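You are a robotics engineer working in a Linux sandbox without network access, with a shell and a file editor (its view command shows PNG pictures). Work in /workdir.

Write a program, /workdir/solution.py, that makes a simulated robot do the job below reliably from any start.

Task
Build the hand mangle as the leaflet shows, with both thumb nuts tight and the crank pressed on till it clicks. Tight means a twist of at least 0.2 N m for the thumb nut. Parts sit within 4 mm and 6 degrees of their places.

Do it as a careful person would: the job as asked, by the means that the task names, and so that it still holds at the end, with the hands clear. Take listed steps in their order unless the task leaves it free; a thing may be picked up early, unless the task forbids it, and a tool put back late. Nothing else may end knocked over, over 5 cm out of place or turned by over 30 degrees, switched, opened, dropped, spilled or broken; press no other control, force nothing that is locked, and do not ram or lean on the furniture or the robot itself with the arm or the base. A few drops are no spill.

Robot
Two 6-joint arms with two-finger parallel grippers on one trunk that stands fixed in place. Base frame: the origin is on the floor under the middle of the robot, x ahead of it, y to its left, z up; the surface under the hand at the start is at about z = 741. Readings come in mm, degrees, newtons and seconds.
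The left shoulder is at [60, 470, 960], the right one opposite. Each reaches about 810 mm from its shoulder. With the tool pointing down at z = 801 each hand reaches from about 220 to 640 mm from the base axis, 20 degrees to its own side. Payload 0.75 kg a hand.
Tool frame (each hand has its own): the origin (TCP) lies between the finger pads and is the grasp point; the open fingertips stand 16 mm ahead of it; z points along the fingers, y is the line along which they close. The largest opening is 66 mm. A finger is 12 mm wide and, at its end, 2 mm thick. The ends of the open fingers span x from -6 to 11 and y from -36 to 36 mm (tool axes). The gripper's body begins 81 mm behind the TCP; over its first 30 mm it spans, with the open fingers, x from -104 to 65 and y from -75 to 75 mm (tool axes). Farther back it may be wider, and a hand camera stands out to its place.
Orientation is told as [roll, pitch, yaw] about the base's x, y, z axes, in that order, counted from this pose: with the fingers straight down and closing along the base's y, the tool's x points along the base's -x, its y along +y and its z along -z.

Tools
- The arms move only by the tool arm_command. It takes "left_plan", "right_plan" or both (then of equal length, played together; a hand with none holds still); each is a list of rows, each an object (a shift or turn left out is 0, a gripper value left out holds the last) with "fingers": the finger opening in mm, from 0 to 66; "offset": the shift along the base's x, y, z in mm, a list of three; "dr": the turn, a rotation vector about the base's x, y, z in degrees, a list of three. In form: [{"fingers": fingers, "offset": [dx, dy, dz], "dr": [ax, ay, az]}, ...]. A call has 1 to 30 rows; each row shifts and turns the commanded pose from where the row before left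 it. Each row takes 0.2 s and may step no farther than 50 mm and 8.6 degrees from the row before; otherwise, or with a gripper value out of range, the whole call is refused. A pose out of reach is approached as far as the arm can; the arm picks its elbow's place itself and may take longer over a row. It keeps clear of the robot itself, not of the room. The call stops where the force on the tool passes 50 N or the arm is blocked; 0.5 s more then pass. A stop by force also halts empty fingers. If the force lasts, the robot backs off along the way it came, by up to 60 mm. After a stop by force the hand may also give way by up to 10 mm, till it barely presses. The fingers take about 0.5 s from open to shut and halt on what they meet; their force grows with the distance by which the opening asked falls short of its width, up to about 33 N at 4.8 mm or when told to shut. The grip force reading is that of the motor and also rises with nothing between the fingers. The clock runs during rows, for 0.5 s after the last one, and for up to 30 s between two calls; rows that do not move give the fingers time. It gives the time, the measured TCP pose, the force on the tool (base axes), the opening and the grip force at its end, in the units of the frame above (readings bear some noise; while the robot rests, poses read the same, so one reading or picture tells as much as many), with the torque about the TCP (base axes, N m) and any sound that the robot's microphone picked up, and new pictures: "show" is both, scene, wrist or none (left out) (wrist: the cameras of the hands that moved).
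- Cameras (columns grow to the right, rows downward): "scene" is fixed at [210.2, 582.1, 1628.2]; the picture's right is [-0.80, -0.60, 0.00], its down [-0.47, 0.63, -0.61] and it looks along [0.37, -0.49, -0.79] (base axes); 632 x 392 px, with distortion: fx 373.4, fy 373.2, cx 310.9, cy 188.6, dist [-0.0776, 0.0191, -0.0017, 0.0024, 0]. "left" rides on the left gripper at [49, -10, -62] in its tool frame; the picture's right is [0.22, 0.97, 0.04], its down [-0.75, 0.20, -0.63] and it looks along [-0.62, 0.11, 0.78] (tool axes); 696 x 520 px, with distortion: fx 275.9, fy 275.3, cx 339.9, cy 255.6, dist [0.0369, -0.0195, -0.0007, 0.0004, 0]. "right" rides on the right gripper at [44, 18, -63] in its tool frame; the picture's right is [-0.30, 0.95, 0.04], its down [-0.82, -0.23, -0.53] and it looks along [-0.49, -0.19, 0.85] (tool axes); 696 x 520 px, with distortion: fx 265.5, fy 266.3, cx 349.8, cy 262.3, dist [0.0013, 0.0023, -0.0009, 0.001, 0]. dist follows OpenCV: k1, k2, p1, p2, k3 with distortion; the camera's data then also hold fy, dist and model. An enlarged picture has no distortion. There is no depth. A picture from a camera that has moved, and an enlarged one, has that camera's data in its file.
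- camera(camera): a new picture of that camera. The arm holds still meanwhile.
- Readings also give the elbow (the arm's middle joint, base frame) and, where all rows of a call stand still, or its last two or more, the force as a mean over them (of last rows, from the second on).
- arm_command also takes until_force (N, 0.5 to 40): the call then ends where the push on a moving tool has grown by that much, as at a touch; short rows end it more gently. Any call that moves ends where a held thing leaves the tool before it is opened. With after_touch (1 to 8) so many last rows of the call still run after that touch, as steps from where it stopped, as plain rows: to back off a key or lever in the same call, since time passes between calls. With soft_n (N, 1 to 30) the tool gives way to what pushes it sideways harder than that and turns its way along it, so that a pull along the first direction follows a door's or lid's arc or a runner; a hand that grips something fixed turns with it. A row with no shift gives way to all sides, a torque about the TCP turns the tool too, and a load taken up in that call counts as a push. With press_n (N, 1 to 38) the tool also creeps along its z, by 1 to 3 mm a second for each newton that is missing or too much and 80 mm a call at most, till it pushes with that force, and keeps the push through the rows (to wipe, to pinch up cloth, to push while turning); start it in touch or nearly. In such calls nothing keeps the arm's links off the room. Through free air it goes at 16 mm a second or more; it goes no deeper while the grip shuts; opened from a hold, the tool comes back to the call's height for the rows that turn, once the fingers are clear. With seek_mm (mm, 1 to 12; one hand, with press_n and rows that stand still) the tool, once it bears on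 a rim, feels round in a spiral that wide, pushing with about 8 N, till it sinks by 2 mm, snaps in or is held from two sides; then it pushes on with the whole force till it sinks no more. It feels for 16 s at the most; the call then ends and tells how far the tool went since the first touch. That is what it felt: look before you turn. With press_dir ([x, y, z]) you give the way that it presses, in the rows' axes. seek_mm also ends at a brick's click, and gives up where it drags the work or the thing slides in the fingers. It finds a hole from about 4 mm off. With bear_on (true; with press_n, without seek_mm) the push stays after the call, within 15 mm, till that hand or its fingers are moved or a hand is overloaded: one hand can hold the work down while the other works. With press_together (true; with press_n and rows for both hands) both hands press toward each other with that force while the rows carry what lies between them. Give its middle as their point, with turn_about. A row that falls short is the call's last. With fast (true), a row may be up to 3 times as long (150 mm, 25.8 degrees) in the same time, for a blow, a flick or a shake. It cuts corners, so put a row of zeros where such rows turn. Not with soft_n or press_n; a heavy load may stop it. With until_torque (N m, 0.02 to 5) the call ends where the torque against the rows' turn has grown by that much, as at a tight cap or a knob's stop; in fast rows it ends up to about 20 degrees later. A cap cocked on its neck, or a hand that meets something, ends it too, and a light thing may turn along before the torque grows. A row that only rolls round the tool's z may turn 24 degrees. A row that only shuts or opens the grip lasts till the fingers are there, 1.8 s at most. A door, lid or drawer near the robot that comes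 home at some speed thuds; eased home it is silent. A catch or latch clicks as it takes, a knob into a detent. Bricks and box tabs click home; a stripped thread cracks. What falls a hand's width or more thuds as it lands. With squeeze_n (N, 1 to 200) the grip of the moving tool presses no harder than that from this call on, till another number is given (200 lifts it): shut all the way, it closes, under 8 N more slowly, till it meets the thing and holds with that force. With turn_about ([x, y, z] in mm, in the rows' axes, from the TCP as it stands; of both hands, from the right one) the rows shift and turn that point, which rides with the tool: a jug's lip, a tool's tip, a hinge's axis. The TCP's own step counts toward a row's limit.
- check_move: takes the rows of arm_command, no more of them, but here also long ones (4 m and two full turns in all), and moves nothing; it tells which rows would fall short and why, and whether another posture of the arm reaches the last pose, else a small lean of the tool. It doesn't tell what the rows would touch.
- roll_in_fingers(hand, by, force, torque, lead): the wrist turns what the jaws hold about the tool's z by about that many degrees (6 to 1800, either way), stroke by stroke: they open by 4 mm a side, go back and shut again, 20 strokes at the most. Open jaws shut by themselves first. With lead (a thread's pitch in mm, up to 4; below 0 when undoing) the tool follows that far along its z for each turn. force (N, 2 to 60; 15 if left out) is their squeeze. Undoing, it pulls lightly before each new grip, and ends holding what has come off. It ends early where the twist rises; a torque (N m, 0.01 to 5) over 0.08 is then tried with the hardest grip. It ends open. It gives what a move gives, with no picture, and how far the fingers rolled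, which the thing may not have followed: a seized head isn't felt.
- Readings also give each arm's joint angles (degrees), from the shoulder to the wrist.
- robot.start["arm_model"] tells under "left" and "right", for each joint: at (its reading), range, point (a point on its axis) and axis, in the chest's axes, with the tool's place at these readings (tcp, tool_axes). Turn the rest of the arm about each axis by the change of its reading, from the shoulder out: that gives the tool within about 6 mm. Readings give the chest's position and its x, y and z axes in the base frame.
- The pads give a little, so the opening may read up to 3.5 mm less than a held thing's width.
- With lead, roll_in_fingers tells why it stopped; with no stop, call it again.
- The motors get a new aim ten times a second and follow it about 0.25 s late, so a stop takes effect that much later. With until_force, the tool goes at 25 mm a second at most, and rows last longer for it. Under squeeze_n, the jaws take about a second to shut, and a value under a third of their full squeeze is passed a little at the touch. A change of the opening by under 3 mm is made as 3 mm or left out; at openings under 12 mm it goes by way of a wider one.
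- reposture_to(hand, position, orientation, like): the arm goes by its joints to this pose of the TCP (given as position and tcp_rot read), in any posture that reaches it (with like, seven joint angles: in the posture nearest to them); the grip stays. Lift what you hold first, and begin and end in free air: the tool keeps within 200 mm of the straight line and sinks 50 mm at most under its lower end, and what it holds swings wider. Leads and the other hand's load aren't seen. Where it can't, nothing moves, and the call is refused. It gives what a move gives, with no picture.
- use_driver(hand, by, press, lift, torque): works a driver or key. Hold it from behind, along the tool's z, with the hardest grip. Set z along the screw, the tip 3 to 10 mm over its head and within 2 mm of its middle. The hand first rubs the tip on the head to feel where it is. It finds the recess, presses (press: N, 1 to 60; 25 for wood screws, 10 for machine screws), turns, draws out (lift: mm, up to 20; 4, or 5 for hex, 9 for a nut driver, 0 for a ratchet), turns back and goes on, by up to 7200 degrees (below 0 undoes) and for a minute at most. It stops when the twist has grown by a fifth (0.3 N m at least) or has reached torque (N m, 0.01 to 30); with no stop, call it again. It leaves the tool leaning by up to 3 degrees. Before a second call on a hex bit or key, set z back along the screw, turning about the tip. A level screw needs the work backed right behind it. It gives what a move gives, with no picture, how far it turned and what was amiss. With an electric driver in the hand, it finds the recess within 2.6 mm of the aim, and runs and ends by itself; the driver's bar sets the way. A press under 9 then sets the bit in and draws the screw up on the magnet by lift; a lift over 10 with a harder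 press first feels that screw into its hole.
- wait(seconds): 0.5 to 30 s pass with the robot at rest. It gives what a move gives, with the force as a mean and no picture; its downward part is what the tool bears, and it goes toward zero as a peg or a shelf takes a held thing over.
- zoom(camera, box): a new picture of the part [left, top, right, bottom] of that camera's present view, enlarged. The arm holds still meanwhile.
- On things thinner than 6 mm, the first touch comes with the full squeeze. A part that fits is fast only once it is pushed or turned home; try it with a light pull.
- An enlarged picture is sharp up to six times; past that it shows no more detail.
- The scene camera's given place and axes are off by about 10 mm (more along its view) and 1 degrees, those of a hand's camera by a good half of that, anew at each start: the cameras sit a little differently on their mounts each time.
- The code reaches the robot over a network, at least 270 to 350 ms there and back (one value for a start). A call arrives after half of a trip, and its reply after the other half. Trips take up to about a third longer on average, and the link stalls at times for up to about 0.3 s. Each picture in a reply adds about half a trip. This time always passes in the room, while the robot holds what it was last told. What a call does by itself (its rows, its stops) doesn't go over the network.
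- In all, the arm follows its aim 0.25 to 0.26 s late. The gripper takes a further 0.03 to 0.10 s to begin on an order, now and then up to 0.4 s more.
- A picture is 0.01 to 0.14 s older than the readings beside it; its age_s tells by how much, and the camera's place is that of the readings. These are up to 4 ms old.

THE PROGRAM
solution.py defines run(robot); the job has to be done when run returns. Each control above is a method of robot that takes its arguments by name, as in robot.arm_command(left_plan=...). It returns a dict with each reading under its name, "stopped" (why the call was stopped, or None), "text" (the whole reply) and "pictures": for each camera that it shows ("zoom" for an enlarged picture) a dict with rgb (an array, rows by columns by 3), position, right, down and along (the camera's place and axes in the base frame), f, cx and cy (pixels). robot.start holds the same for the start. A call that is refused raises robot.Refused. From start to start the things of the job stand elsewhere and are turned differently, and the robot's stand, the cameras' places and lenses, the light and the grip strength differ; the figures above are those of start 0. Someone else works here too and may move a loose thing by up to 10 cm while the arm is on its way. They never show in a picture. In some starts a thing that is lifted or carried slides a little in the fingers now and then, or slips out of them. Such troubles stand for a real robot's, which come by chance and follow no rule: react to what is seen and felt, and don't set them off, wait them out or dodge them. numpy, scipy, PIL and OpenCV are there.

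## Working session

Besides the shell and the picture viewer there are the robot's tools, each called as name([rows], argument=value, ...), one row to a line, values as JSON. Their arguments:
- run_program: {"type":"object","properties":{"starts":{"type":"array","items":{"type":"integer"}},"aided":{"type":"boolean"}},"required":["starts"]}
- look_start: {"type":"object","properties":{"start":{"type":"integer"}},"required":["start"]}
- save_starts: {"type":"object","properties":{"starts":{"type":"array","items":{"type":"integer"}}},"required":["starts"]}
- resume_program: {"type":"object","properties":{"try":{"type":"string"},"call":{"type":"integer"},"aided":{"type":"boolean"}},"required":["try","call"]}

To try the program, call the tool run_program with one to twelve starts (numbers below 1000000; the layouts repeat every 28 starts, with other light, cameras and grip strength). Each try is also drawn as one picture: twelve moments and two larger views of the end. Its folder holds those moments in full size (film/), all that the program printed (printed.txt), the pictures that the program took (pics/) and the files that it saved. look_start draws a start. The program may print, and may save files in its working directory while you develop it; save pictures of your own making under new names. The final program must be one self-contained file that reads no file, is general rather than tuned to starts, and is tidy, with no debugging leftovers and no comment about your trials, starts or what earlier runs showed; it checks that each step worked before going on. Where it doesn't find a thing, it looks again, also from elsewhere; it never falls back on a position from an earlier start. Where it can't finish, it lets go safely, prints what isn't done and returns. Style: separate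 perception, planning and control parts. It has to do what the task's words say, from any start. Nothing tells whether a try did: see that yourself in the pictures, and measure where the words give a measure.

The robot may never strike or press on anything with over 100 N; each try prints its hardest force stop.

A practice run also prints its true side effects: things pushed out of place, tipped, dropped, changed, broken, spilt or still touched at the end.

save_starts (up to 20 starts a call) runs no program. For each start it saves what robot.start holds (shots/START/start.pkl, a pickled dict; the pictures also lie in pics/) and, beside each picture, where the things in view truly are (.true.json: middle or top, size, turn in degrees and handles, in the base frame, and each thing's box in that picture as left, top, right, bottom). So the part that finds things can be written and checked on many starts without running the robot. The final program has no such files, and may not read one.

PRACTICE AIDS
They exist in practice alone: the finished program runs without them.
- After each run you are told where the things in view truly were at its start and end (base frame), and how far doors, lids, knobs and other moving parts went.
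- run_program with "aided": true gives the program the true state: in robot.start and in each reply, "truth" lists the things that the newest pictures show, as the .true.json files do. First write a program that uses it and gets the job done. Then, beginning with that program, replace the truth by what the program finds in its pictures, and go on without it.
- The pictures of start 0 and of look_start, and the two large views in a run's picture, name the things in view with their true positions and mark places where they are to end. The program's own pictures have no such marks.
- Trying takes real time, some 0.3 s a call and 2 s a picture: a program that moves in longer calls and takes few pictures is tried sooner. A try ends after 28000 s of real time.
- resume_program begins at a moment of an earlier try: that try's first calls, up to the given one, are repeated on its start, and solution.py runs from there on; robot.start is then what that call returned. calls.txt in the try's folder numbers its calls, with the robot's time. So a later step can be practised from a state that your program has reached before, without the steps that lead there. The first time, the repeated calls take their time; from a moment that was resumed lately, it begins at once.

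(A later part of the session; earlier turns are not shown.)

```bash
cd /workdir; cat src/c_vision.py src/d_estimate.py src/e_detect.py
```

```text
# =============================================================================
# Perception: fitting shapes to the edges in pictures
# =============================================================================

class Picture:
    """A picture without distortion, and the pose of the camera that took it."""

    BINS = 8
    DARK = 24

    def __init__(self, data, camera, screens=()):
        self.focal = np.array([data['f'], data.get('fy', data['f'])], float)
        self.centre = np.array([data['cx'], data['cy']], float)
        self.rgb = np.ascontiguousarray(data['rgb'])
        self.size = np.array(self.rgb.shape[1::-1])
        self.lens = np.c_[np.diag(np.r_[self.focal, 0])[:, :2], np.r_[self.centre, 1]]
        self.border = 3
        if np.any(data.get('dist', 0)):
            distortion = np.array(data['dist'], float)
            maps = cv2.initUndistortRectifyMap(self.lens, distortion, None, self.lens, tuple(self.size), cv2.CV_32FC1)
            self.rgb = cv2.remap(self.rgb, *maps, cv2.INTER_CUBIC, borderMode=cv2.BORDER_REPLICATE)
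            self.border = 10
        self.camera = camera
        self.screens = list(screens)
        self.responses = {}

    @property
    def eye(self):
        return self.camera[:3, 3]

    def local(self, points):
        return (np.asarray(points, float) - self.eye) @ self.camera[:3, :3]

    def pixels(self, points):
        local = self.local(points)
        return local[..., :2] / np.maximum(local[..., 2:], 1.0) * self.focal + self.centre

    def scale(self, point):
        """Pixels per mm at a point."""
        return self.focal[0] / max(self.local(point)[2], 20.0)

    def rays(self, pixels):
        plane = (np.asarray(pixels, float) - self.centre) / self.focal
        return np.concatenate([plane, np.ones_like(plane[..., :1])], -1) @ self.camera[:3, :3].T

    def on_level(self, pixels, z):
        rays = self.rays(pixels)
        return self.eye + rays * (z - self.eye[2]) / np.minimum(rays[..., 2:], -1e-3)

    def shows(self, points, screens=()):
        """Which points lie in the picture, behind neither the given solids nor the camera's own hand."""
        points = np.asarray(points, float)
        pixels = self.pixels(points)
        seen = (self.local(points)[:, 2] > 10) & np.all((pixels > self.border) & (pixels < self.size - self.border), 1)
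        for solid in screens:
            seen[seen] = ~solid.hides(points[seen], self.eye, -0.25)
        local = self.local(points)
        for solid in self.screens:
            seen[seen] = ~solid.hides(local[seen], np.zeros(3), 0.0)
        return seen

    def sample(self, image, pixels):
        pixels = np.asarray(pixels, np.float32)
        flat = pixels.reshape(-1, 2)
        padded = np.pad(flat, ((0, -len(flat) % 512 or 512), (0, 0))).reshape(-1, 512, 2)
        values = cv2.remap(image, padded, None, cv2.INTER_LINEAR, borderMode=cv2.BORDER_REPLICATE)
        return values.reshape(-1, *image.shape[2:])[:len(flat)].reshape(*pixels.shape[:-1], *image.shape[2:])

    @cached_property
    def smooth(self):
        return cv2.GaussianBlur(self.rgb.astype(np.float32), (0, 0), 0.7)

    @cached_property
    def _gradient(self):
        smooth = cv2.GaussianBlur(np.log(self.smooth + self.DARK), (0, 0), 0.7)
        gx, gy = (cv2.Sobel(smooth, cv2.CV_32F, *order, scale=1 / 8) for order in ((1, 0), (0, 1)))
        xx, xy, yy = (cv2.GaussianBlur((a * b).sum(2), (0, 0), 0.8) for a, b in ((gx, gx), (gx, gy), (gy, gy)))
        return np.sqrt(np.hypot(xx - yy, 2 * xy)), 0.5 * np.arctan2(2 * xy, xx - yy)

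    @cached_property
    def faint(self):
        """The gradient at which an edge counts half."""
        return max(0.025, 4.0 * float(np.percentile(self._gradient[0][::3, ::3], 35)))

    @property
    def edges(self):
        """For each pixel, how clear an edge it is (0 to 1), and the direction of that edge's normal."""
        strength, direction = self._gradient
        around = cv2.GaussianBlur(strength, (0, 0), 4.0)
        return strength ** 2 / (strength ** 2 + self.faint ** 2 + (0.8 * around) ** 2), direction

    @property
    def mask(self):
        """1 where the picture shows the room, 0 where it shows the camera's own hand."""
        mask = np.zeros(self.size[::-1], np.uint8)
        mask[self.border:-self.border, self.border:-self.border] = 1
        for solid in self.screens:
            shares = np.linspace(0, 1, 9)[:, None, None, None]
            points = (shares * solid.vertices[:, None] + (1 - shares) * solid.vertices).reshape(-1, 3)
            points = points[points[:, 2] > 3]
            pixels = points[:, :2] / points[:, 2:] * self.focal + self.centre
            cv2.fillConvexPoly(mask, cv2.convexHull(pixels.astype(np.int32)), 0)
        return mask

    def response(self, spread):
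        """For each direction of an edge's normal, how strong such an edge is within the spread of each pixel."""
        if spread not in self.responses:
            strength, direction = self.edges
            disc = cv2.getStructuringElement(cv2.MORPH_ELLIPSE, (spread | 1, spread | 1))
            layers = [strength * np.cos(direction - k * np.pi / self.BINS) ** 8 for k in range(self.BINS)]
            self.responses[spread] = np.stack([cv2.GaussianBlur(cv2.dilate(layer.astype(np.float32), disc), (0, 0), spread / 2)
                                                for layer in layers])
        return self.responses[spread]


class Outline:
    """The edge points of a placed shape that one picture should show."""

    def __init__(self, picture, shape, T, screens=(), most=500):
        self.picture = picture
        rows = shape.edges(apply(inverse(T), picture.eye))
        points, along = apply(T, rows[:, :3]), rows[:, 3:6] @ T[:3, :3].T
        step = picture.pixels(points + along * shape.SPACING) - picture.pixels(points)
        length = np.minimum(norm(step, axis=1), 8.0) * picture.shows(points)
        pitch = max(2.5, length.sum() / (2 * most))
        keep = np.flatnonzero(np.diff(np.floor(np.cumsum(length) / pitch), prepend=0) > 0)
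        keep = keep[picture.shows(points[keep], [*shape.placed(T), *screens])]
        self.pitch = pitch
        self.points, self.weights = points[keep], rows[keep, 6]
        self.tangents = unit(step[keep])
        self.normals = self.tangents[:, ::-1] * (1, -1)
        self.pixels = picture.pixels(self.points)

    def __len__(self):
        return len(self.points)

    def jacobian(self, pivot):
        """How far each edge point moves along its normal, in pixels, for a twist about the pivot."""
        local = self.picture.local(self.points)
        pull = self.normals * self.picture.focal / local[:, 2:]
        pull = np.c_[pull, -(pull * local[:, :2]).sum(1) / local[:, 2]] @ self.picture.camera[:3, :3].T
        return np.c_[pull, np.cross(self.points - pivot, pull)]

    def match(self, twists, pivot, spread):
        """For each twist, the summed edge strength under the moved outline."""
        picture = self.picture
        turns = Rotation.from_rotvec(twists[:, 3:]).as_matrix().astype(np.float32)
        points = (self.points - pivot).astype(np.float32) @ turns.transpose(0, 2, 1) + (pivot + twists[:, None, :3])
        pixels = np.clip(np.rint(picture.pixels(points)).astype(int), 0, picture.size - 1)
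        bins = np.rint(np.arctan2(self.normals[:, 1], self.normals[:, 0]) * picture.BINS / np.pi).astype(int) % picture.BINS
        return picture.response(spread)[bins, pixels[..., 1], pixels[..., 0]] @ self.weights

    def nearby_edges(self, reach):
        """Offsets and strengths of the edges that cross each point's normal within reach pixels."""
        steps = np.arange(-reach - 2, reach + 3)
        lanes = np.linspace(-0.5, 0.5, 3) * min(max(self.pitch, 3.0), 5.0)
        spots = (self.pixels[:, None, None] + self.normals[:, None, None] * steps[:, None, None]
                 + self.tangents[:, None, None] * lanes[:, None])
        profile = self.picture.sample(self.picture.smooth, spots).mean(2)
        change = (profile[:, 2:] - profile[:, :-2]) / 2
        slope = norm(change, axis=2)
        before, here, after = slope[:, :-2], slope[:, 1:-1], slope[:, 2:]
        peak = (here > before) & (here >= after)
        offsets = steps[2:-2] + np.where(peak, 0.5 * (after - before) / np.maximum(2 * here - before - after, 1e-9), 0)
        contrast = norm(change[:, 1:-1] / (profile[:, 2:-2] + self.picture.DARK), axis=2)
        return offsets, peak * contrast ** 2 / (contrast ** 2 + self.picture.faint ** 2)


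@dataclass
class Fit:
    """A pose found in pictures, and their evidence on a further twist about the pivot.

    match is the share of the shape's outline that the pictures bear out, count the number of points on it.
    """
    pose: np.ndarray
    pivot: np.ndarray
    information: np.ndarray
    gradient: np.ndarray = 0.0
    match: float = 1.0
    count: int = 0

    def placed(self, T):
        R = block_diag(T[:3, :3], T[:3, :3])
        return Fit(T @ self.pose, apply(T, self.pivot), R @ self.information @ R.T, R @ self.gradient, self.match, self.count)


def freedom(pivot, shifts=(0, 0, 0), turns=(0, 0, 0), about=None, axes=None):
    """Columns of twists about the pivot, each one standard error large; the turns are about another point if given."""
    axes = np.eye(3) if axes is None else axes[:3, :3]
    lever = np.zeros(3) if about is None else pivot - about
    columns = [np.r_[size * axis, 0, 0, 0] for size, axis in zip(np.broadcast_to(shifts, 3), axes.T)]
    columns += [size * DEG * np.r_[np.cross(axis, lever), axis] for size, axis in zip(np.broadcast_to(turns, 3), axes.T)]
    return np.array(columns).T


def search_pose(pictures, shape, T, pivot, basis, screens=(), keep=3):
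    """The few best poses within the basis' freedom, by an annealed random search on blurred edges."""
    outlines = [outline for outline in (Outline(p, shape, T, screens, 160) for p in pictures) if len(outline)]
    if not outlines:
        return [T]
    rng = np.random.default_rng(0)
    jacobian = np.concatenate([outline.jacobian(pivot) for outline in outlines]) @ basis
    _, gains, directions = np.linalg.svd(jacobian / np.sqrt(len(jacobian)), full_matrices=False)
    basis = basis @ directions.T
    total = sum(outline.weights.sum() for outline in outlines)
    cloud = rng.normal(size=(2500, len(gains))) * 1.2
    cloud[0] = 0
    for spread in [s for s in (17, 9, 5) if s < gains[0]] + [3, 3, 1]:
        score = sum(outline.match(cloud @ basis.T, pivot, spread) for outline in outlines) / total
        score -= 0.004 * (cloud ** 2).sum(1)
        order = list(np.argsort(-score)[:600])
        leaders = []
        while order and len(leaders) < 24:
            leaders.append(cloud[order[0]])
            apart = norm((cloud[order] - leaders[-1]) * gains, axis=1) > 0.6 * spread + 1
            order = list(np.array(order)[apart])
        steps = np.minimum(0.35 * (spread + 1) / np.maximum(gains, 1e-6), 0.5)
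        cloud = np.repeat(leaders, 50, 0)
        cloud = np.r_[leaders, cloud + rng.normal(size=cloud.shape) * steps * rng.uniform(0.3, 1.2, (len(cloud), 1))]
    for picture in pictures:
        picture.responses.clear()
    return [moved(T, basis @ leader, pivot) for leader in leaders[:keep]]


def refine_pose(pictures, shape, T, expected, pivot, basis, screens=(), reaches=(6, 3)):
    """Robust least squares on the nearest edges, drawn toward the expected pose as the basis allows."""
    state = np.linalg.lstsq(basis, twist_between(expected, T, pivot), rcond=1e-6)[0]
    information, gradient, match, count = np.zeros((6, 6)), np.zeros(6), 0.0, 0
    for reach in reaches:
        T = moved(expected, basis @ state, pivot)
        outlines = [outline for outline in (Outline(p, shape, T, screens) for p in pictures) if len(outline)]
        if not outlines:
            break
        offsets, strengths = (np.concatenate(part) for part in zip(*(o.nearby_edges(reach) for o in outlines)))
        full = np.concatenate([o.jacobian(pivot) for o in outlines])
        weights = np.concatenate([o.weights for o in outlines])
        noise = np.hypot(0.5, 0.12 * norm(full[:, :3], axis=1))
        worth = np.concatenate([np.full(len(o), min(1.0, o.pitch / 25)) for o in outlines]) / noise ** 2
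        jacobian, step, count = full @ basis, np.zeros(len(state)), len(full)
        for width in np.geomspace(reach / 2, reach / 4, 7):
            error = offsets - (jacobian @ step)[:, None]
            likely = strengths * np.exp(-0.5 * (error / np.hypot(width, noise)[:, None]) ** 2)
            best = (np.arange(count), likely.argmax(1))
            trust = likely[best] * weights * worth
            system = jacobian.T @ (jacobian * trust[:, None]) + np.eye(len(state))
            step = np.linalg.solve(system, jacobian.T @ (trust * offsets[best]) - state)
        state = state + step
        information = full.T @ (full * trust[:, None])
        gradient = full.T @ (trust * (offsets[best] - jacobian @ step))
        match = likely[best] @ weights / weights.sum()
    return Fit(moved(expected, basis @ state, pivot), pivot, information, gradient, match, count)


def fit_pose(pictures, shape, expected, pivot, basis, screens=()):
    """The best fit of a shape near its expected pose."""
    starts = search_pose(pictures, shape, expected, pivot, basis, screens)
    fits = [refine_pose(pictures, shape, T, expected, pivot, basis, screens) for T in starts]
    return max(fits, key=lambda fit: fit.match)
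# =============================================================================
# Perception: one joint estimate of the arms, the cameras and the things
# =============================================================================

def twist_map(T, pivot):
    """The matrix that turns a twist in a pose's own axes into one about the pivot."""
    R = T[:3, :3]
    return np.block([[R, np.cross(R.T, pivot - T[:3, 3]).T], [np.zeros((3, 3)), R]])


def errors(shifts=0.0, turns=0.0):
    """Six standard errors, from mm and degrees."""
    return np.r_[np.broadcast_to(shifts, 3), DEG * np.broadcast_to(turns, 3)]


class Frame:
    """An uncertain pose, held relative to a parent frame."""

    def __init__(self, parent, local):
        self.parent, self.local = parent, local
        self.index = None

    @property
    def pose(self):
        return self.local if self.parent is None else self.parent.pose @ self.local

    def lever(self, pivot):
        return twist_map(self.pose, pivot)

    def correct(self, error):
        self.local = self.local @ pose(error[:3], rotation_matrix(error[3:]))


class Joints(Frame):
    """The end of an arm, uncertain by the offsets of its joints' readings."""

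    def __init__(self, linkage, reading):
        super().__init__(None, None)
        self.linkage, self.reading, self.offsets = linkage, reading, np.zeros(6)

    @property
    def pose(self):
        return self.linkage.tool(self.reading + self.offsets)

    def lever(self, pivot):
        return self.linkage.jacobian(self.reading + self.offsets, pivot)

    def correct(self, error):
        self.offsets = self.offsets + error


class Estimate:
    """A tree of frames with one covariance: an error-state Kalman filter."""

    def __init__(self):
        self.frames, self.covariance = [], np.zeros((0, 0))

    def add(self, frame, doubt):
        frame.index = slice(6 * len(self.frames), 6 * len(self.frames) + 6)
        self.frames.append(frame)
        self.covariance = block_diag(self.covariance, np.diag(doubt ** 2))
        return frame

    def _lever(self, frame, viewer, pivot):
        """How the state moves a frame against a viewer, as a twist about the pivot."""
        lever = np.zeros((6, len(self.covariance)))
        for sign, link in ((1, frame), (-1, viewer)):
            while link is not None:
                lever[:, link.index] += sign * link.lever(pivot)
                link = link.parent
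        return lever

    def freedom(self, frame, viewer, pivot):
        """Columns of twists, each one standard error large, by which a frame may lie off as the viewer sees it."""
        lever = self._lever(frame, viewer, pivot)
        return np.linalg.cholesky(lever @ self.covariance @ lever.T + np.diag(errors(0.3, 0.2) ** 2))

    def absorb(self, frame, viewer, fit, floor):
        """Takes in a fit of a frame as seen from the viewer; floor is its least error."""
        lever = self._lever(frame, viewer, fit.pivot)
        surprise = fit.information @ twist_between(frame.pose, fit.pose, fit.pivot) + fit.gradient
        spread = lever @ self.covariance @ lever.T + np.diag(floor ** 2)
        gain = self.covariance @ lever.T @ np.linalg.inv(np.eye(6) + fit.information @ spread)
        self.covariance = self.covariance - gain @ fit.information @ lever @ self.covariance
        self.covariance = (self.covariance + self.covariance.T) / 2
        for other, error in zip(self.frames, (gain @ surprise).reshape(-1, 6)):
            other.correct(error)

    def fade(self, frame, keep, doubt):
        """Keeps a share of what is known of a frame's own error, and makes the rest up to the doubt."""
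        self.covariance[frame.index] *= keep
        self.covariance[:, frame.index] *= keep
        self.covariance[frame.index, frame.index] += (1 - keep ** 2) * np.diag(doubt ** 2)

    def loosen(self, frame, pivot, basis):
        """Allows for the frame having moved by these twists about the pivot."""
        own = np.linalg.solve(frame.lever(pivot), basis)
        self.covariance[frame.index, frame.index] += own @ own.T

    def hand_over(self, frame, parent):
        """From now on the frame moves with another parent."""
        T = frame.pose
        change = np.eye(len(self.covariance))
        change[frame.index] = np.linalg.solve(frame.lever(T[:3, 3]), self._lever(frame, parent, T[:3, 3]))
        self.covariance = change @ self.covariance @ change.T
        frame.parent, frame.local = parent, inverse(parent.pose) @ T
# =============================================================================
# Perception: finding things on the table
# =============================================================================

class EdgeField:
    """The edges of several pictures, carried into level slices of the space above a part of the table.

    An edge that really lies in a slice falls on the same cells from every picture, while all others smear out.
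    """

    LEVEL = 4.0
    BINS = 12
    UPRIGHT = -1

    def __init__(self, pictures, low, high, table, cell=2.5, images=None):
        self.low, self.table, self.cell = np.asarray(low, float), table, cell
        self.size = np.ceil(np.subtract(high, low) / cell).astype(int)
        self.pictures = pictures
        self.images = images or [self._directions(picture) for picture in pictures]
        self._slices, self._layers = {}, {}

    def regridded(self, low, high, cell):
        return EdgeField(self.pictures, low, high, self.table, cell, self.images)

    def _directions(self, picture):
        """For each pixel: its edge as a level one (two channels) and as an upright one, times its worth, and its worth."""
        strength, direction = picture.edges
        x, y = np.meshgrid(*((np.arange(n, dtype=np.float32) - float(c)) / float(f)
                             for n, c, f in zip(picture.size, picture.centre, picture.focal)))
        R = picture.camera[:3, :3].astype(np.float32)
        cos, sin = np.cos(direction), np.sin(direction)
        nx, ny, nz = cv2.split(cv2.transform(cv2.merge([cos, sin, -cos * x - sin * y]), R))
        length = np.sqrt(1 + x ** 2 + y ** 2)
        steep = np.clip(-(R[2, 0] * x + R[2, 1] * y + R[2, 2]) / length, 0, 0.999)
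        sharpness = float(picture.focal[0] / (picture.eye[2] - self.table)) * steep * length
        worth = np.minimum(1.3 * sharpness, 1) ** 2 * steep * picture.mask
        level = nx ** 2 + ny ** 2 + 1e-9
        channels = [(nx ** 2 - ny ** 2) / level, 2 * nx * ny / level, 1 - 2 * nz ** 2 / (level + nz ** 2) / (1 - steep ** 2)]
        blur = max(0.7, 0.5 * self.cell * float(np.median(sharpness[::8, ::8])))
        gain = np.hypot(1, blur / 1.3)
        image = cv2.merge([channel * strength * worth * float(gain) for channel in channels] + [worth])
        return cv2.GaussianBlur(image, (0, 0), blur)

    def _slice(self, level):
        if level not in self._slices:
            total = np.zeros((self.size[1], self.size[0], 4), np.float32)
            for picture, image in zip(self.pictures, self.images):
                corner = np.r_[self.low, self.table + level * self.LEVEL] - picture.eye
                homography = picture.lens @ picture.camera[:3, :3].T @ np.c_[self.cell * X, self.cell * Y, corner]
                total += cv2.warpPerspective(image, homography, tuple(self.size), flags=cv2.INTER_LINEAR | cv2.WARP_INVERSE_MAP)
            self._slices[level] = total[..., :3] / (total[..., 3:] + 0.05 * total[..., 3].max() + 1e-6)
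        return self._slices[level]

    def _layer(self, level, direction):
        if (level, direction) not in self._layers:
            angle = 2 * np.pi * direction / self.BINS
            mix = Z if direction == self.UPRIGHT else np.r_[-np.cos(angle), -np.sin(angle), 0]
            response = cv2.transform(self._slice(level), mix[None])
            self._layers[level, direction] = (200 * np.clip(response, -0.15, 0.5)).astype(np.int16)
        return self._layers[level, direction]

    @staticmethod
    def _template(shape, rest, most):
        """Points and directions of a resting shape's edges, the denser the more often they are seen from above."""
        rows = shape.edges(apply(inverse(rest), (0, 0, 1e4)))
        points, along = apply(rest, rows[:, :3]), rows[:, 3:6] @ rest[:3, :3].T
        solids = shape.placed(rest)
        eyes = [(250 * np.cos(angle), 250 * np.sin(angle), 500) for angle in (np.arange(8) + 0.5) * np.pi / 4]
        seen = np.mean([~np.any([solid.hides(points, eye, -0.25) for solid in solids], 0) for eye in eyes], 0)
        density = np.cumsum(seen ** 2 * rows[:, 6])
        keep = np.searchsorted(density, (np.arange(most) + 0.5) / most * density[-1])
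        return points[keep], along[keep]

    def scan(self, shape, rest, span, heights=(0,), count=1, taken=()):
        """The best places of a resting shape, as pairs of score and pose, turned within the span and not in a taken solid."""
        points, along = self._template(shape, rest, int(np.clip(2.5 * shape.radius, 60, 160)))
        reach = norm(points[:, :2], axis=1).max()
        yaws = np.linspace(0, span, int(span * reach / (1.3 * self.cell)) + 1, endpoint=False)
        choices = list(itertools.product(heights, yaws))
        columns, rows = self.size
        best, chosen = np.zeros((rows, columns), np.int16), np.zeros((rows, columns), np.int16)
        for number, (height, yaw) in enumerate(choices):
            cells = np.rint(apply(upright(0, 0, height, yaw), points) / (self.cell, self.cell, self.LEVEL)).astype(int)
            bins = np.rint((np.arctan2(along[:, 1], along[:, 0]) + yaw) * self.BINS / np.pi).astype(int) % self.BINS
            bins[np.abs(along[:, 2]) > 0.7] = self.UPRIGHT
            score = np.zeros_like(best)
            for (i, j, level), direction in zip(cells.tolist(), bins.tolist()):
                if abs(i) < columns and abs(j) < rows:
                    score[max(-j, 0):rows - max(j, 0), max(-i, 0):columns - max(i, 0)] += \
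                        self._layer(level, direction)[max(j, 0):rows + min(j, 0), max(i, 0):columns + min(i, 0)]
            np.copyto(chosen, number, where=score > best)
            np.maximum(best, score, out=best)
        for solid in taken:
            cv2.fillConvexPoly(best, cv2.convexHull(np.rint((solid.vertices[:, :2] - self.low) / self.cell).astype(np.int32)), 0)
        self._layers.clear()
        places = []
        for _ in range(count):
            _, score, _, cell = cv2.minMaxLoc(best)
            height, yaw = choices[chosen[cell[::-1]]]
            places.append((score / (100 * len(points)), upright(*(self.low + self.cell * np.array(cell)), self.table + height, yaw) @ rest))
            cv2.circle(best, cell, int(12 / self.cell), -1, -1)
        return places
```

```bash
cd /workdir; cat src/e2_hand.py src/e3_scene.py src/g1_servo.py; cat dev/lib.py dev/st.py dev/layouts.py dev/run_survey.py
```

```text
# =============================================================================
# Perception: the scene as the robot knows it
# =============================================================================

def tool_reading(reply, name):
    return pose(reply[name + '_position'], Rotation.from_euler('xyz', reply[name + '_tcp_rot'], degrees=True).as_matrix() @ DOWNWARD)


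def camera_reading(data):
    return pose(data['position'], Rotation.from_matrix(np.transpose([data['right'], data['down'], data['along']])).as_matrix())


class Hand:
    """Where a hand and its camera truly are, given the readings of its arm."""

    OFFSETS = np.array([1.0, 0.5, 0.5, 2.7, 2.0, 2.3]) * DEG
    WOBBLE = errors(0.8, 0.15)

    def __init__(self, name, start, estimate):
        self.name, self.estimate = name, estimate
        self.linkage = Linkage(np.add(start['arm_model'][name]['point'][1], start['chest position']))
        reading = tool_reading(start, name)
        self.mount = inverse(reading) @ camera_reading(start['pictures'][name])
        self.joints = estimate.add(Joints(self.linkage, self.linkage.joints(reading)), self.OFFSETS)
        self.tool = estimate.add(Frame(self.joints, np.eye(4)), self.WOBBLE)
        self.camera = estimate.add(Frame(self.tool, self.mount), errors((4, 4, 7), 0.45))
        self.gripper = Gripper(self.mount)
        self.opening = start[name + '_gripper_width']
        self.held = None
        self.paint = np.zeros(3)

    def follow(self, reading):
        """Takes in a new reading of the posture."""
        keep = np.exp(-norm(reading - self.joints.reading) / (40 * DEG))
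        self.estimate.fade(self.tool, keep, self.WOBBLE)
        self.tool.local = blend(np.eye(4), self.tool.local, keep)
        self.joints.reading = reading

    def posture(self, tool):
        """The reading at which the tool truly has this pose."""
        return self.linkage.joints(tool @ inverse(self.tool.local)) - self.joints.offsets

    def tool_at(self, reading):
        return self.linkage.tool(reading + self.joints.offsets) @ self.tool.local

    def screens(self):
        """The fingers in the camera's frame."""
        return [finger.placed(inverse(self.camera.local)) for finger in self.gripper.fingers(self.opening, 1.0)]

    def align_camera(self, pictures):
        """Finds how the camera sits from the fingers, which alone stay sharp in the mean of several pictures."""
        mean = dict(pictures[0], rgb=np.mean([data['rgb'] for data in pictures], 0, np.float32).astype(np.uint8))
        tool = self.tool.pose
        fit = fit_pose([Picture(mean, self.camera.pose)], self.gripper.outline(self.opening), tool, tool[:3, 3],
                       self.estimate.freedom(self.tool, self.camera, tool[:3, 3]))
        if fit.match < 0.6:
            raise Trouble(f"the {self.name} camera doesn't show its fingers")
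        self.estimate.absorb(self.tool, self.camera, fit, errors(0.15, 0.25))
        self.gripper = Gripper(self.camera.local)


class Shot(Picture):
    """A picture from a hand's camera."""

    def __init__(self, hand, data):
        self.hand = hand
        self.reading = hand.linkage.joints(camera_reading(data) @ inverse(hand.mount))
        super().__init__(data, None, hand.screens())
        self.renew()

    def renew(self):
        self.camera = self.hand.tool_at(self.reading) @ self.hand.camera.local

    def sight(self, shape, T):
        """How well it would show a placed shape."""
        points = apply(T, corners(shape.vertices.min(0), shape.vertices.max(0)))
        return self.shows(points).mean() * self.focal[0] / norm(self.eye - points.mean(0))


class Thing(Frame):
    def __init__(self, kind, parent, T):
        super().__init__(parent, inverse(parent.pose) @ T)
        self.kind, self.seat = kind, None

    @property
    def middle(self):
        return apply(self.pose, self.kind.shape.middle)

    @property
    def solids(self):
        return self.kind.shape.placed(self.pose)
class Scene:
    """The hands, the table and the things on it."""

    SEEN = 0.5
    LOW, HIGH = np.array([190, -720]), np.array([840, 640])

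    def __init__(self, start):
        self.estimate = Estimate()
        self.hands = {name: Hand(name, start, self.estimate) for name in ('left', 'right')}
        self.top = self.estimate.add(Frame(None, shift(z=741)), errors((0, 0, 10), (0.1, 0.1, 0)))
        self.things = []

    @property
    def level(self):
        return self.top.pose[2, 3]

    def the(self, kind):
        return next(thing for thing in self.things if thing.kind is kind)

    def add(self, kind, T, doubt):
        self.things.append(self.estimate.add(Thing(kind, self.top, T), doubt))
        return self.things[-1]

    def solids(self, *without):
        return [solid for thing in self.things if thing not in without for solid in thing.solids]

    def calibrate(self, shots):
        """Finds the base, and from its many views how far the arms' readings are off."""
        shape = BASE.shape
        ahead = upright(*(self.LOW + self.HIGH) / 2, self.level, np.pi / 2)
        for first in sorted(shots, key=lambda shot: -shot.sight(shape, ahead)):
            T = EdgeField([first], self.LOW, self.HIGH, self.level, 5).scan(shape, np.eye(4), 2 * np.pi)[0][1]
            fit = fit_pose([first], shape, T, T[:3, 3], freedom(T[:3, 3], 12, 3))
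            if fit.match > 0.62:
                break
        else:
            raise Trouble("the base isn't to be seen")
        base = self.add(BASE, upright(*fit.pose[:2, 3], self.level, yaw_of(fit.pose)), errors((40, 40, 0), (0, 0, 8)))
        fits = {first: fit.placed(inverse(first.camera))}
        doubt = self.estimate.covariance
        for _ in range(3):
            self.estimate.covariance = doubt.copy()
            for shot in sorted(shots, key=lambda shot: (shot is not first, -shot.sight(shape, base.pose))):
                hand, pivot = shot.hand, base.pose[:3, 3]
                hand.follow(shot.reading)
                shot.renew()
                if shot not in fits:
                    fit = fit_pose([shot], shape, base.pose, pivot, 1.3 * self.estimate.freedom(base, hand.camera, pivot))
                    if fit.match < self.SEEN or fit.count < 60:
                        continue
                    fits[shot] = fit.placed(inverse(shot.camera))
                self.estimate.absorb(base, hand.camera, fits[shot].placed(shot.camera), errors(0.3, 0.1))
                shot.renew()
        for hand in self.hands.values():
            own = [shot for shot in fits if shot.hand is hand]
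            if len(own) < 4:
                raise Trouble(f'the {hand.name} camera shows the base too seldom')
            hand.paint = self._tint(own, apply(base.pose, shape.core))

    @staticmethod
    def _tint(shots, points, screens=()):
        tints = []
        for shot in shots:
            seen = shot.shows(points, screens)
            if seen.mean() > 0.4:
                tints.append(np.log(np.median(shot.sample(shot.rgb, shot.pixels(points[seen])), 0) + 8) - shot.hand.paint)
        return np.median(tints, 0) if tints else np.full(3, np.nan)

    def _off_colour(self, shots, kind, T, screens):
        """What to take off a fit's match for a colour that isn't the kind's."""
        red, green, blue = self._tint(shots, apply(T, kind.shape.core), screens)
        if kind.colour is None or np.isnan(green):
            return 0.0
        return 0.02 * max(0.0, norm((np.r_[green, red - green, blue - green] - kind.colour) / (0.3, 0.12, 0.16)) ** 2 - 4)

    @staticmethod
    def _in_the_way(solids, shots, centre, radius):
        """The solids that may hide something of a ball from these pictures."""
        centres, radii = (np.array(part) for part in zip(*(solid.ball for solid in solids)))
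        near = np.zeros(len(solids), bool)
        for shot in shots:
            line = centre - shot.eye
            share = np.clip((centres - shot.eye) @ line / (line @ line), 0, 1)
            near |= norm(shot.eye + share[:, None] * line - centres, axis=1) < radii + radius
        return list(itertools.compress(solids, near))

    def search(self, field, kind, downs, heights=(0, BOARD), instead=None):
        """The best fit of a kind of thing where no known thing is, or None; instead names a thing that has gone."""
        shape, best = kind.shape, None
        others = [solid for thing in self.things if thing is not instead and thing.kind not in FLOORS for solid in thing.solids]
        places = [place for down in downs for place in field.scan(shape, kind.rest(down), kind.span(down), heights, 6, others)]
        for _, T in sorted(places, key=lambda place: -place[0])[:4 + 2 * len(downs)]:
            pivot = apply(T, shape.middle)
            shots = sorted(field.pictures, key=lambda shot: -shot.sight(shape, T))[:5]
            screens = self._in_the_way(others, shots, pivot, shape.radius)
            basis = freedom(pivot, 3, min(6, 350 / shape.radius))
            if kind.colour is None or kind is BASE:
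                basis = freedom(pivot, (4, 4, 0), (0, 0, 2))
            fit = refine_pose(shots, shape, T, T, pivot, basis, screens, (7, 5, 3))
            if kind.mark:
                fit.match += refine_pose(shots, kind.mark, fit.pose, fit.pose, pivot, basis / 9, screens, (3,)).match - self.SEEN
            fit.match -= self._off_colour(shots, kind, fit.pose, screens)
            if fit.match > (best.match if best else self.SEEN - 0.05):
                best = fit
        return best

    def take_stock(self, shots, kinds):
        """Adds what the pictures show of these kinds; returns those that they don't."""
        fine = EdgeField(shots, self.LOW, self.HIGH, self.level)
        coarse = fine.regridded((100, -800), (1000, 800), 4)
        missing = []
        for kind in kinds:
            heights = (0,) if kind.colour is None else (0, BOARD, PEG) if kind is WASHER else (0, BOARD)
            fit = self.search(coarse if kind.shape.radius > 120 else fine, kind, kind.downs[:1], heights)
            if fit:
                self.add(kind, fit.pose, errors(2.5, min(4, 150 / kind.shape.radius))).match = fit.match
            else:
                missing.append(kind)
        return missing
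# =============================================================================
# Control: moving the arms
# =============================================================================

class Servo:
    """Learns how far the soft joints trail their command, and commands them so that they end where they should.

    A joint trails by its sag under the arm's and the load's weight, and by its play against the way it last moved.
    A Kalman filter tracks these, and the error of the commanded pose as it is counted here.
    """

    GIVE = np.array([1.3, 0.22, 0.25, 5.5, 1.55, 5.5]) * DEG
    SCATTER = np.array([0.07, 0.1, 0.1, 0.07, 0.07, 0.07]) * DEG

    def __init__(self, linkage, q):
        self.linkage = linkage
        sag, play = [0, 0.16, 0.16, 0.75, 0.45, 2.0], [0.13, 0.56, 0.4, 0.16, 0.18, 0.14]
        self.state = np.r_[np.zeros(6), sag, play, 0] * DEG
        self.covariance = np.diag((0.25 * self.state) ** 2)
        self.heading = np.zeros(6)
        self.command = None
        self.restart(q)

    def _terms(self, q):
        """The matrix that turns the state into each joint's lag."""
        axes, points, tool = self.linkage.chain(q)
        weights = [(0.8, (points[1] + points[2]) / 2, 2), (0.7, 0.4 * points[2] + 0.6 * points[3], 3),
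                   (0.7, apply(tool, (-10, 0, -115)), 6), (1.0, tool[:3, 3], 6)]
        *own, load = [-9.81e-3 * mass * np.cross(axes, centre - points)[:, 2] * (np.arange(6) < bearers)
                      for mass, centre, bearers in weights]
        friction = np.r_[1, 0.5 + 0.115 * abs(sum(own)[1]), 1, 1, 1, 1]
        return np.c_[np.zeros((6, 6)), np.diag(sum(own)), -np.diag(friction * self.heading), self.GIVE * load]

    def _forget(self, index, errors):
        self.covariance[index, :] = self.covariance[:, index] = 0
        self.covariance[index, index] = np.square(errors)

    def restart(self, q):
        """Works the commanded pose out anew from a posture in free air."""
        self.rebase(self.linkage.tool(q - self._terms(q) @ self.state))

    def rebase(self, command):
        """Takes a guess at the commanded pose, after a call that has changed it by itself."""
        self.command = command
        self._forget(np.arange(6), np.repeat([5.0, 0.8 * DEG], 3))

    def carry(self, mass):
        self.state[-1] = mass
        self._forget([-1], 0.5 * mass)

    @property
    def aim(self):
        """The posture in which the arm would rest in free air."""
        q = self.linkage.joints(self.command)
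        return q + self._terms(q + self._terms(q) @ self.state) @ self.state

    def rows(self, postures):
        """The rows of an arm command that lead from the aim through these postures."""
        rows, before = [], self.aim
        for q in postures:
            self.heading = np.clip(self.heading + (q - before) / (0.04 * DEG), -1, 1)
            command = self.linkage.tool(q - self._terms(q) @ self.state)
            step = twist_between(self.command, command, self.command[:3, 3])
            pieces = int(max(norm(step[:3]) / 49.5, norm(step[3:]) / (8.5 * DEG))) + 1
            rows += pieces * [{'offset': (step[:3] / pieces).tolist(), 'dr': (step[3:] / pieces / DEG).tolist()}]
            self.covariance[:3, :3] += np.eye(3) * (0.12 / len(postures) + 0.012 + 0.002 * norm(step[:3]))
            self.command, before = command, q
        return rows

    def learn(self, q):
        """Takes in the posture at which a move through free air has ended."""
        to_joints = np.linalg.solve(self.linkage.jacobian(q, self.command[:3, 3]),
                                    block_diag(np.eye(3), self.command[:3, :3]))
        terms = np.c_[to_joints, self._terms(q)[:, 6:]]
        shake = 0.11 * DEG * to_joints[:, 3:]
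        spread = terms @ self.covariance @ terms.T + np.diag(self.SCATTER ** 2) + shake @ shake.T
        gain = np.linalg.solve(spread, terms @ self.covariance).T
        self.state += gain @ wrap(q - self.aim)
        self.covariance -= gain @ spread @ gain.T
        self.command = shift(*self.state[:3]) @ self.command @ pose(rotation=rotation_matrix(self.state[3:6]))
        self.state[:6] = 0
import glob,pickle,sys,os,time
sys.path.insert(0,'/workdir')
def _load():
    for f in sorted(glob.glob('/workdir/src/*.py')):
        exec(compile(open(f).read(),f,'exec'),globals())
_load()
from mont import mont
np.set_printoptions(precision=2,suppress=True,linewidth=170)
def campose(c):
    A=np.array([c['right'],c['down'],c['along']],float).T
    u,_,v=np.linalg.svd(A)
    return pose(c['position'],u@v)
def draw(pic,items,scale=1,screens=()):
    im=pic.rgb.copy()
    if scale!=1: im=cv2.resize(im,None,fx=scale,fy=scale,interpolation=cv2.INTER_CUBIC)
    for it in items:
        sh,T=it[:2];col=it[2] if len(it)>2 else (0,255,255)
        o=Outline(pic,sh,T,screens,900)
        for u in (o.pixels+.5)*scale-.5:
            x,y=int(round(u[0])),int(round(u[1]))
            if 0<=y<im.shape[0] and 0<=x<im.shape[1]: im[y,x]=col
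    return im
def fit_params(make,g,obs,free,iters=4,reach=5,verbose=True):
    """obs: list of [pictures, T, screens]; joint pose+parameter fit. make(g)->Shape"""
    for it in range(iters):
        sh=make(g);H=np.eye(len(free))*0.3;b=np.zeros(len(free))
        alt=[]
        for k in free:
            g2=dict(g);g2[k]+=0.01;alt.append(make(g2))
        for o in obs:
            pics,T,scr=o;pv=apply(T,sh.middle)
            f=refine_pose(pics,sh,T,T,pv,freedom(pv,3,2),scr,reaches=(reach,));T=o[1]=f.pose
            Js=[];rs=[];ws=[]
            for p in pics:
                ol=Outline(p,sh,T,scr,900)
                if len(ol)==0: continue
                eye=apply(inverse(T),p.eye);E=sh.edges(eye)
                from scipy.spatial import cKDTree
                idx=cKDTree(E[:,:3]).query(apply(inverse(T),ol.points))[1]
                J=ol.jacobian(pv);cols=[]
                for a in alt:
                    E2=a.edges(eye)
                    d=(E2[idx,:3]-E[idx,:3]) if len(E2)==len(E) else E2[cKDTree(E2[:,:3]).query(E[idx,:3])[1],:3]-E[idx,:3]
                    cols.append((J[:,:3]*(d@T[:3,:3].T)).sum(1)/0.01)
                off,st=ol.nearby_edges(reach);L=st*np.exp(-.5*(off/(reach/2.5))**2);k=(np.arange(len(ol)),L.argmax(1))
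                Js.append(np.c_[J,np.array(cols).T]);rs.append(off[k]);ws.append(L[k]*ol.weights/np.hypot(.5,.12*norm(J[:,:3],axis=1))**2*.2)
            if not Js: continue
            J=np.concatenate(Js);r=np.concatenate(rs);w=np.concatenate(ws)
            A=J.T@(J*w[:,None]);v=J.T@(w*r);A[:6,:6]+=np.diag([.01]*3+[100]*3)
            Ai=np.linalg.inv(A[:6,:6]);H+=A[6:,6:]-A[6:,:6]@Ai@A[:6,6:];b+=v[6:]-A[6:,:6]@Ai@v[:6]
        d=np.linalg.solve(H,b)
        for k,x in zip(free,d): g[k]+=1.3*x
    if verbose: print({k:(round(float(g[k]),2),round(float(s),2)) for k,s in zip(free,np.sqrt(np.diag(np.linalg.inv(H))))})
    return g
import mini
def FK(h,q): p,R=mini.fk(h,q);return pose(p,R)
_s0=pickle.load(open('/workdir/shots/0/start.pkl','rb'))
M0={h:inverse(pose(_s0[h+'_position'],mini.rpy2R(_s0[h+'_tcp_rot'])))@campose(_s0['pictures'][h]) for h in('left','right')}
def truecam0(h,c):
    T=campose(c)@inverse(M0[h]);q=mini.ik(h,T[:3,3],T[:3,:3])
    return FK(h,q+mini.OFF[h])@M0[h]@shift(-1.3,-2,-3)
def unjpg(c):
    c=dict(c);c['rgb']=cv2.imdecode(c['jpg'],1)[...,::-1].copy();return c
def survey_data(k): return pickle.load(open(sorted(glob.glob(f'/workdir/runs/01[5-7]_start{k}/data.pkl'))[-1],'rb'))

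if os.path.exists('/workdir/m.png'): os.remove('/workdir/m.png')
from lib import *
from layouts import layout
import io
def truth_pose(t):
    n=t['name'];c=np.array(t['centre']);y=t['yaw']*DEG
    return c,y
def make_scene(k):
    D=survey_data(k);S=Scene(D['start']);shots=[]
    for h,hand in S.hands.items():
        cs=[unjpg(cs[0]) for hh,cs in D['log'][1:] if hh==h];hand.align_camera(cs);shots+=[Shot(hand,c) for c in cs]
    S.calibrate(shots);return S,shots
ORDER=[TABLE,LEAFLET,RIGHT_BOARD,LEFT_BOARD,POST,POST,LONG_ROLLER,SHORT_ROLLER,BAR,PAN,SHELF,RED,RED,BEECH,BEECH,BLACK,BLACK,WASHER,WASHER,NUT,NUT,SPRING,SPRING,CRANK]
KINDS={k.name:k for k in ORDER+[BASE]}
def dump(o,f):
    P=pickle.Pickler(open(f,'wb'));P=type('P',(pickle.Pickler,),dict(persistent_id=lambda s,o:o.name if isinstance(o,Kind) else None))(open(f,'wb'));P.dump(o)
def undump(f):
    return type('U',(pickle.Unpickler,),dict(persistent_load=lambda s,n:KINDS[n]))(open(f,'rb')).load()
if __name__=='__main__':
    import resource
    for k in map(int,sys.argv[1:]):
        t=time.time();S,shots=make_scene(k);t1=time.time();miss=S.take_stock(shots,ORDER);L=layout(k);s=''
        off=S.the(BASE).middle-L[0]['centre']
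        for th in S.things[1:]:
            d=[norm(th.middle-off-x['centre']) for x in L if x['name'].endswith(th.kind.name)]
            s+=' %s %d%s'%(th.kind.name[:3]+th.kind.name[-1],th.match*100,'(%d)'%min(d) if d else '')
        print(k,'%.0f+%.0f s'%(t1-t,time.time()-t1),resource.getrusage(0).ru_maxrss//1024,'MB',[m.name for m in miss],s,flush=True);dump(S,f'scene_{k}.pkl');del shots
import json,glob,numpy as np
def layout(k):
    out=[]
    for f in glob.glob(f'/workdir/shots/{k}/pics/*.true.json'):
        for t in json.load(open(f))['things']:
            if not any(t['name']==o['name'] and t.get('centre')==o.get('centre') for o in out): out.append(t)
    return out
if __name__=='__main__':
    import collections
    for k in range(20):
        L=layout(k);b=[t for t in L if t['name']=='mangle base'][0]
        print(k,len(L),b['centre'][:2],b['yaw'],b['foot_top_z'][0],[ (t['name'],t.get('centre'),t.get('size'),t.get('yaw')) for t in L if not any(w in t['name'] for w in('mangle base','pan','shelf','top bar','roller','post','ch bearing','d bearing','k bearing','spring','washer','nut','crank'))])
import pickle
SURVEY={'right':[(290,-490,1070,-140,5,130),(450,-560,1100,-180,0,90),(350,-100,1070,-30,35,170),(390,-140,1060,-10,30,-20),(440,0,1040,100,40,150),(560,-170,1100,60,30,140),(520,-230,1040,110,50,-160),(400,-270,1050,60,50,-170),(340,-340,1080,-80,10,-170)],
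'left':[(500,480,1060,110,5,-150),(500,140,1040,30,40,140),(380,120,1030,60,25,170),(350,0,1030,-30,40,0),(390,130,1050,-100,45,-120),(480,190,1080,-90,50,170),(290,430,1100,-80,50,-110)]}
def run(robot):
    np.set_printoptions(suppress=True,precision=1)
    last=dict(robot.start);log=[];truth=[]
    lk={h:Linkage(np.add(last['arm_model'][h]['point'][1],last['chest position'])) for h in SURVEY}
    rd=lambda h:lk[h].joints(pose(last[h+'_position'],Rotation.from_euler('xyz',last[h+'_tcp_rot'],degrees=True).as_matrix()@DOWNWARD))
    sv={h:Servo(lk[h],rd(h)) for h in SURVEY}
    def go(h,v):
        a,b=sv[h].aim,lk[h].joints(leaning(*v))
        for n in range(2,99):
            Q=np.linspace(a,b,n);T=lk[h].tool(Q);tw=np.array([twist_between(A,B,A[:3,3]) for A,B in zip(T,T[1:])])
            if norm(tw[:,:3],axis=1).max()<46 and norm(tw[:,3:],axis=1).max()<8*DEG: break
        rows=sv[h].rows(Q[1:])
        for i in range(0,len(rows),30): last.update(robot.arm_command(**{h+'_plan':rows[i:i+30]}))
        print(h,v,twist_between(T[-1],lk[h].tool(rd(h)),T[-1,:3,3])*[1,1,1,57,57,57],last['stopped'],last['time_s']);sv[h].learn(rd(h))
    def pic(h,box=None):
        r=robot.zoom(camera=h,box=box) if box else robot.camera(camera=h);c=dict(r['pictures']['zoom' if box else h])
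        truth.append((last['time_s'],r.get('truth')))
        c['jpg']=cv2.imencode('.jpg',c.pop('rgb')[...,::-1],[cv2.IMWRITE_JPEG_QUALITY,97,cv2.IMWRITE_JPEG_SAMPLING_FACTOR,cv2.IMWRITE_JPEG_SAMPLING_FACTOR_444])[1];return c
    go('left',(280,500,1100,0,0));go('right',(280,-500,1100,0,0))
    log.append(('scene',[pic('scene')]))
    for h in SURVEY:
        for v in SURVEY[h]:
            go(h,v);log.append((h,[pic(h),pic(h,[0,0,368,275]),pic(h,[328,0,696,275])]))
        go(h,(280,500 if h=='left' else -500,1100,0,0))
    pickle.dump(dict(log=log,truth=truth,start=robot.start),open('data.pkl','wb'))
```

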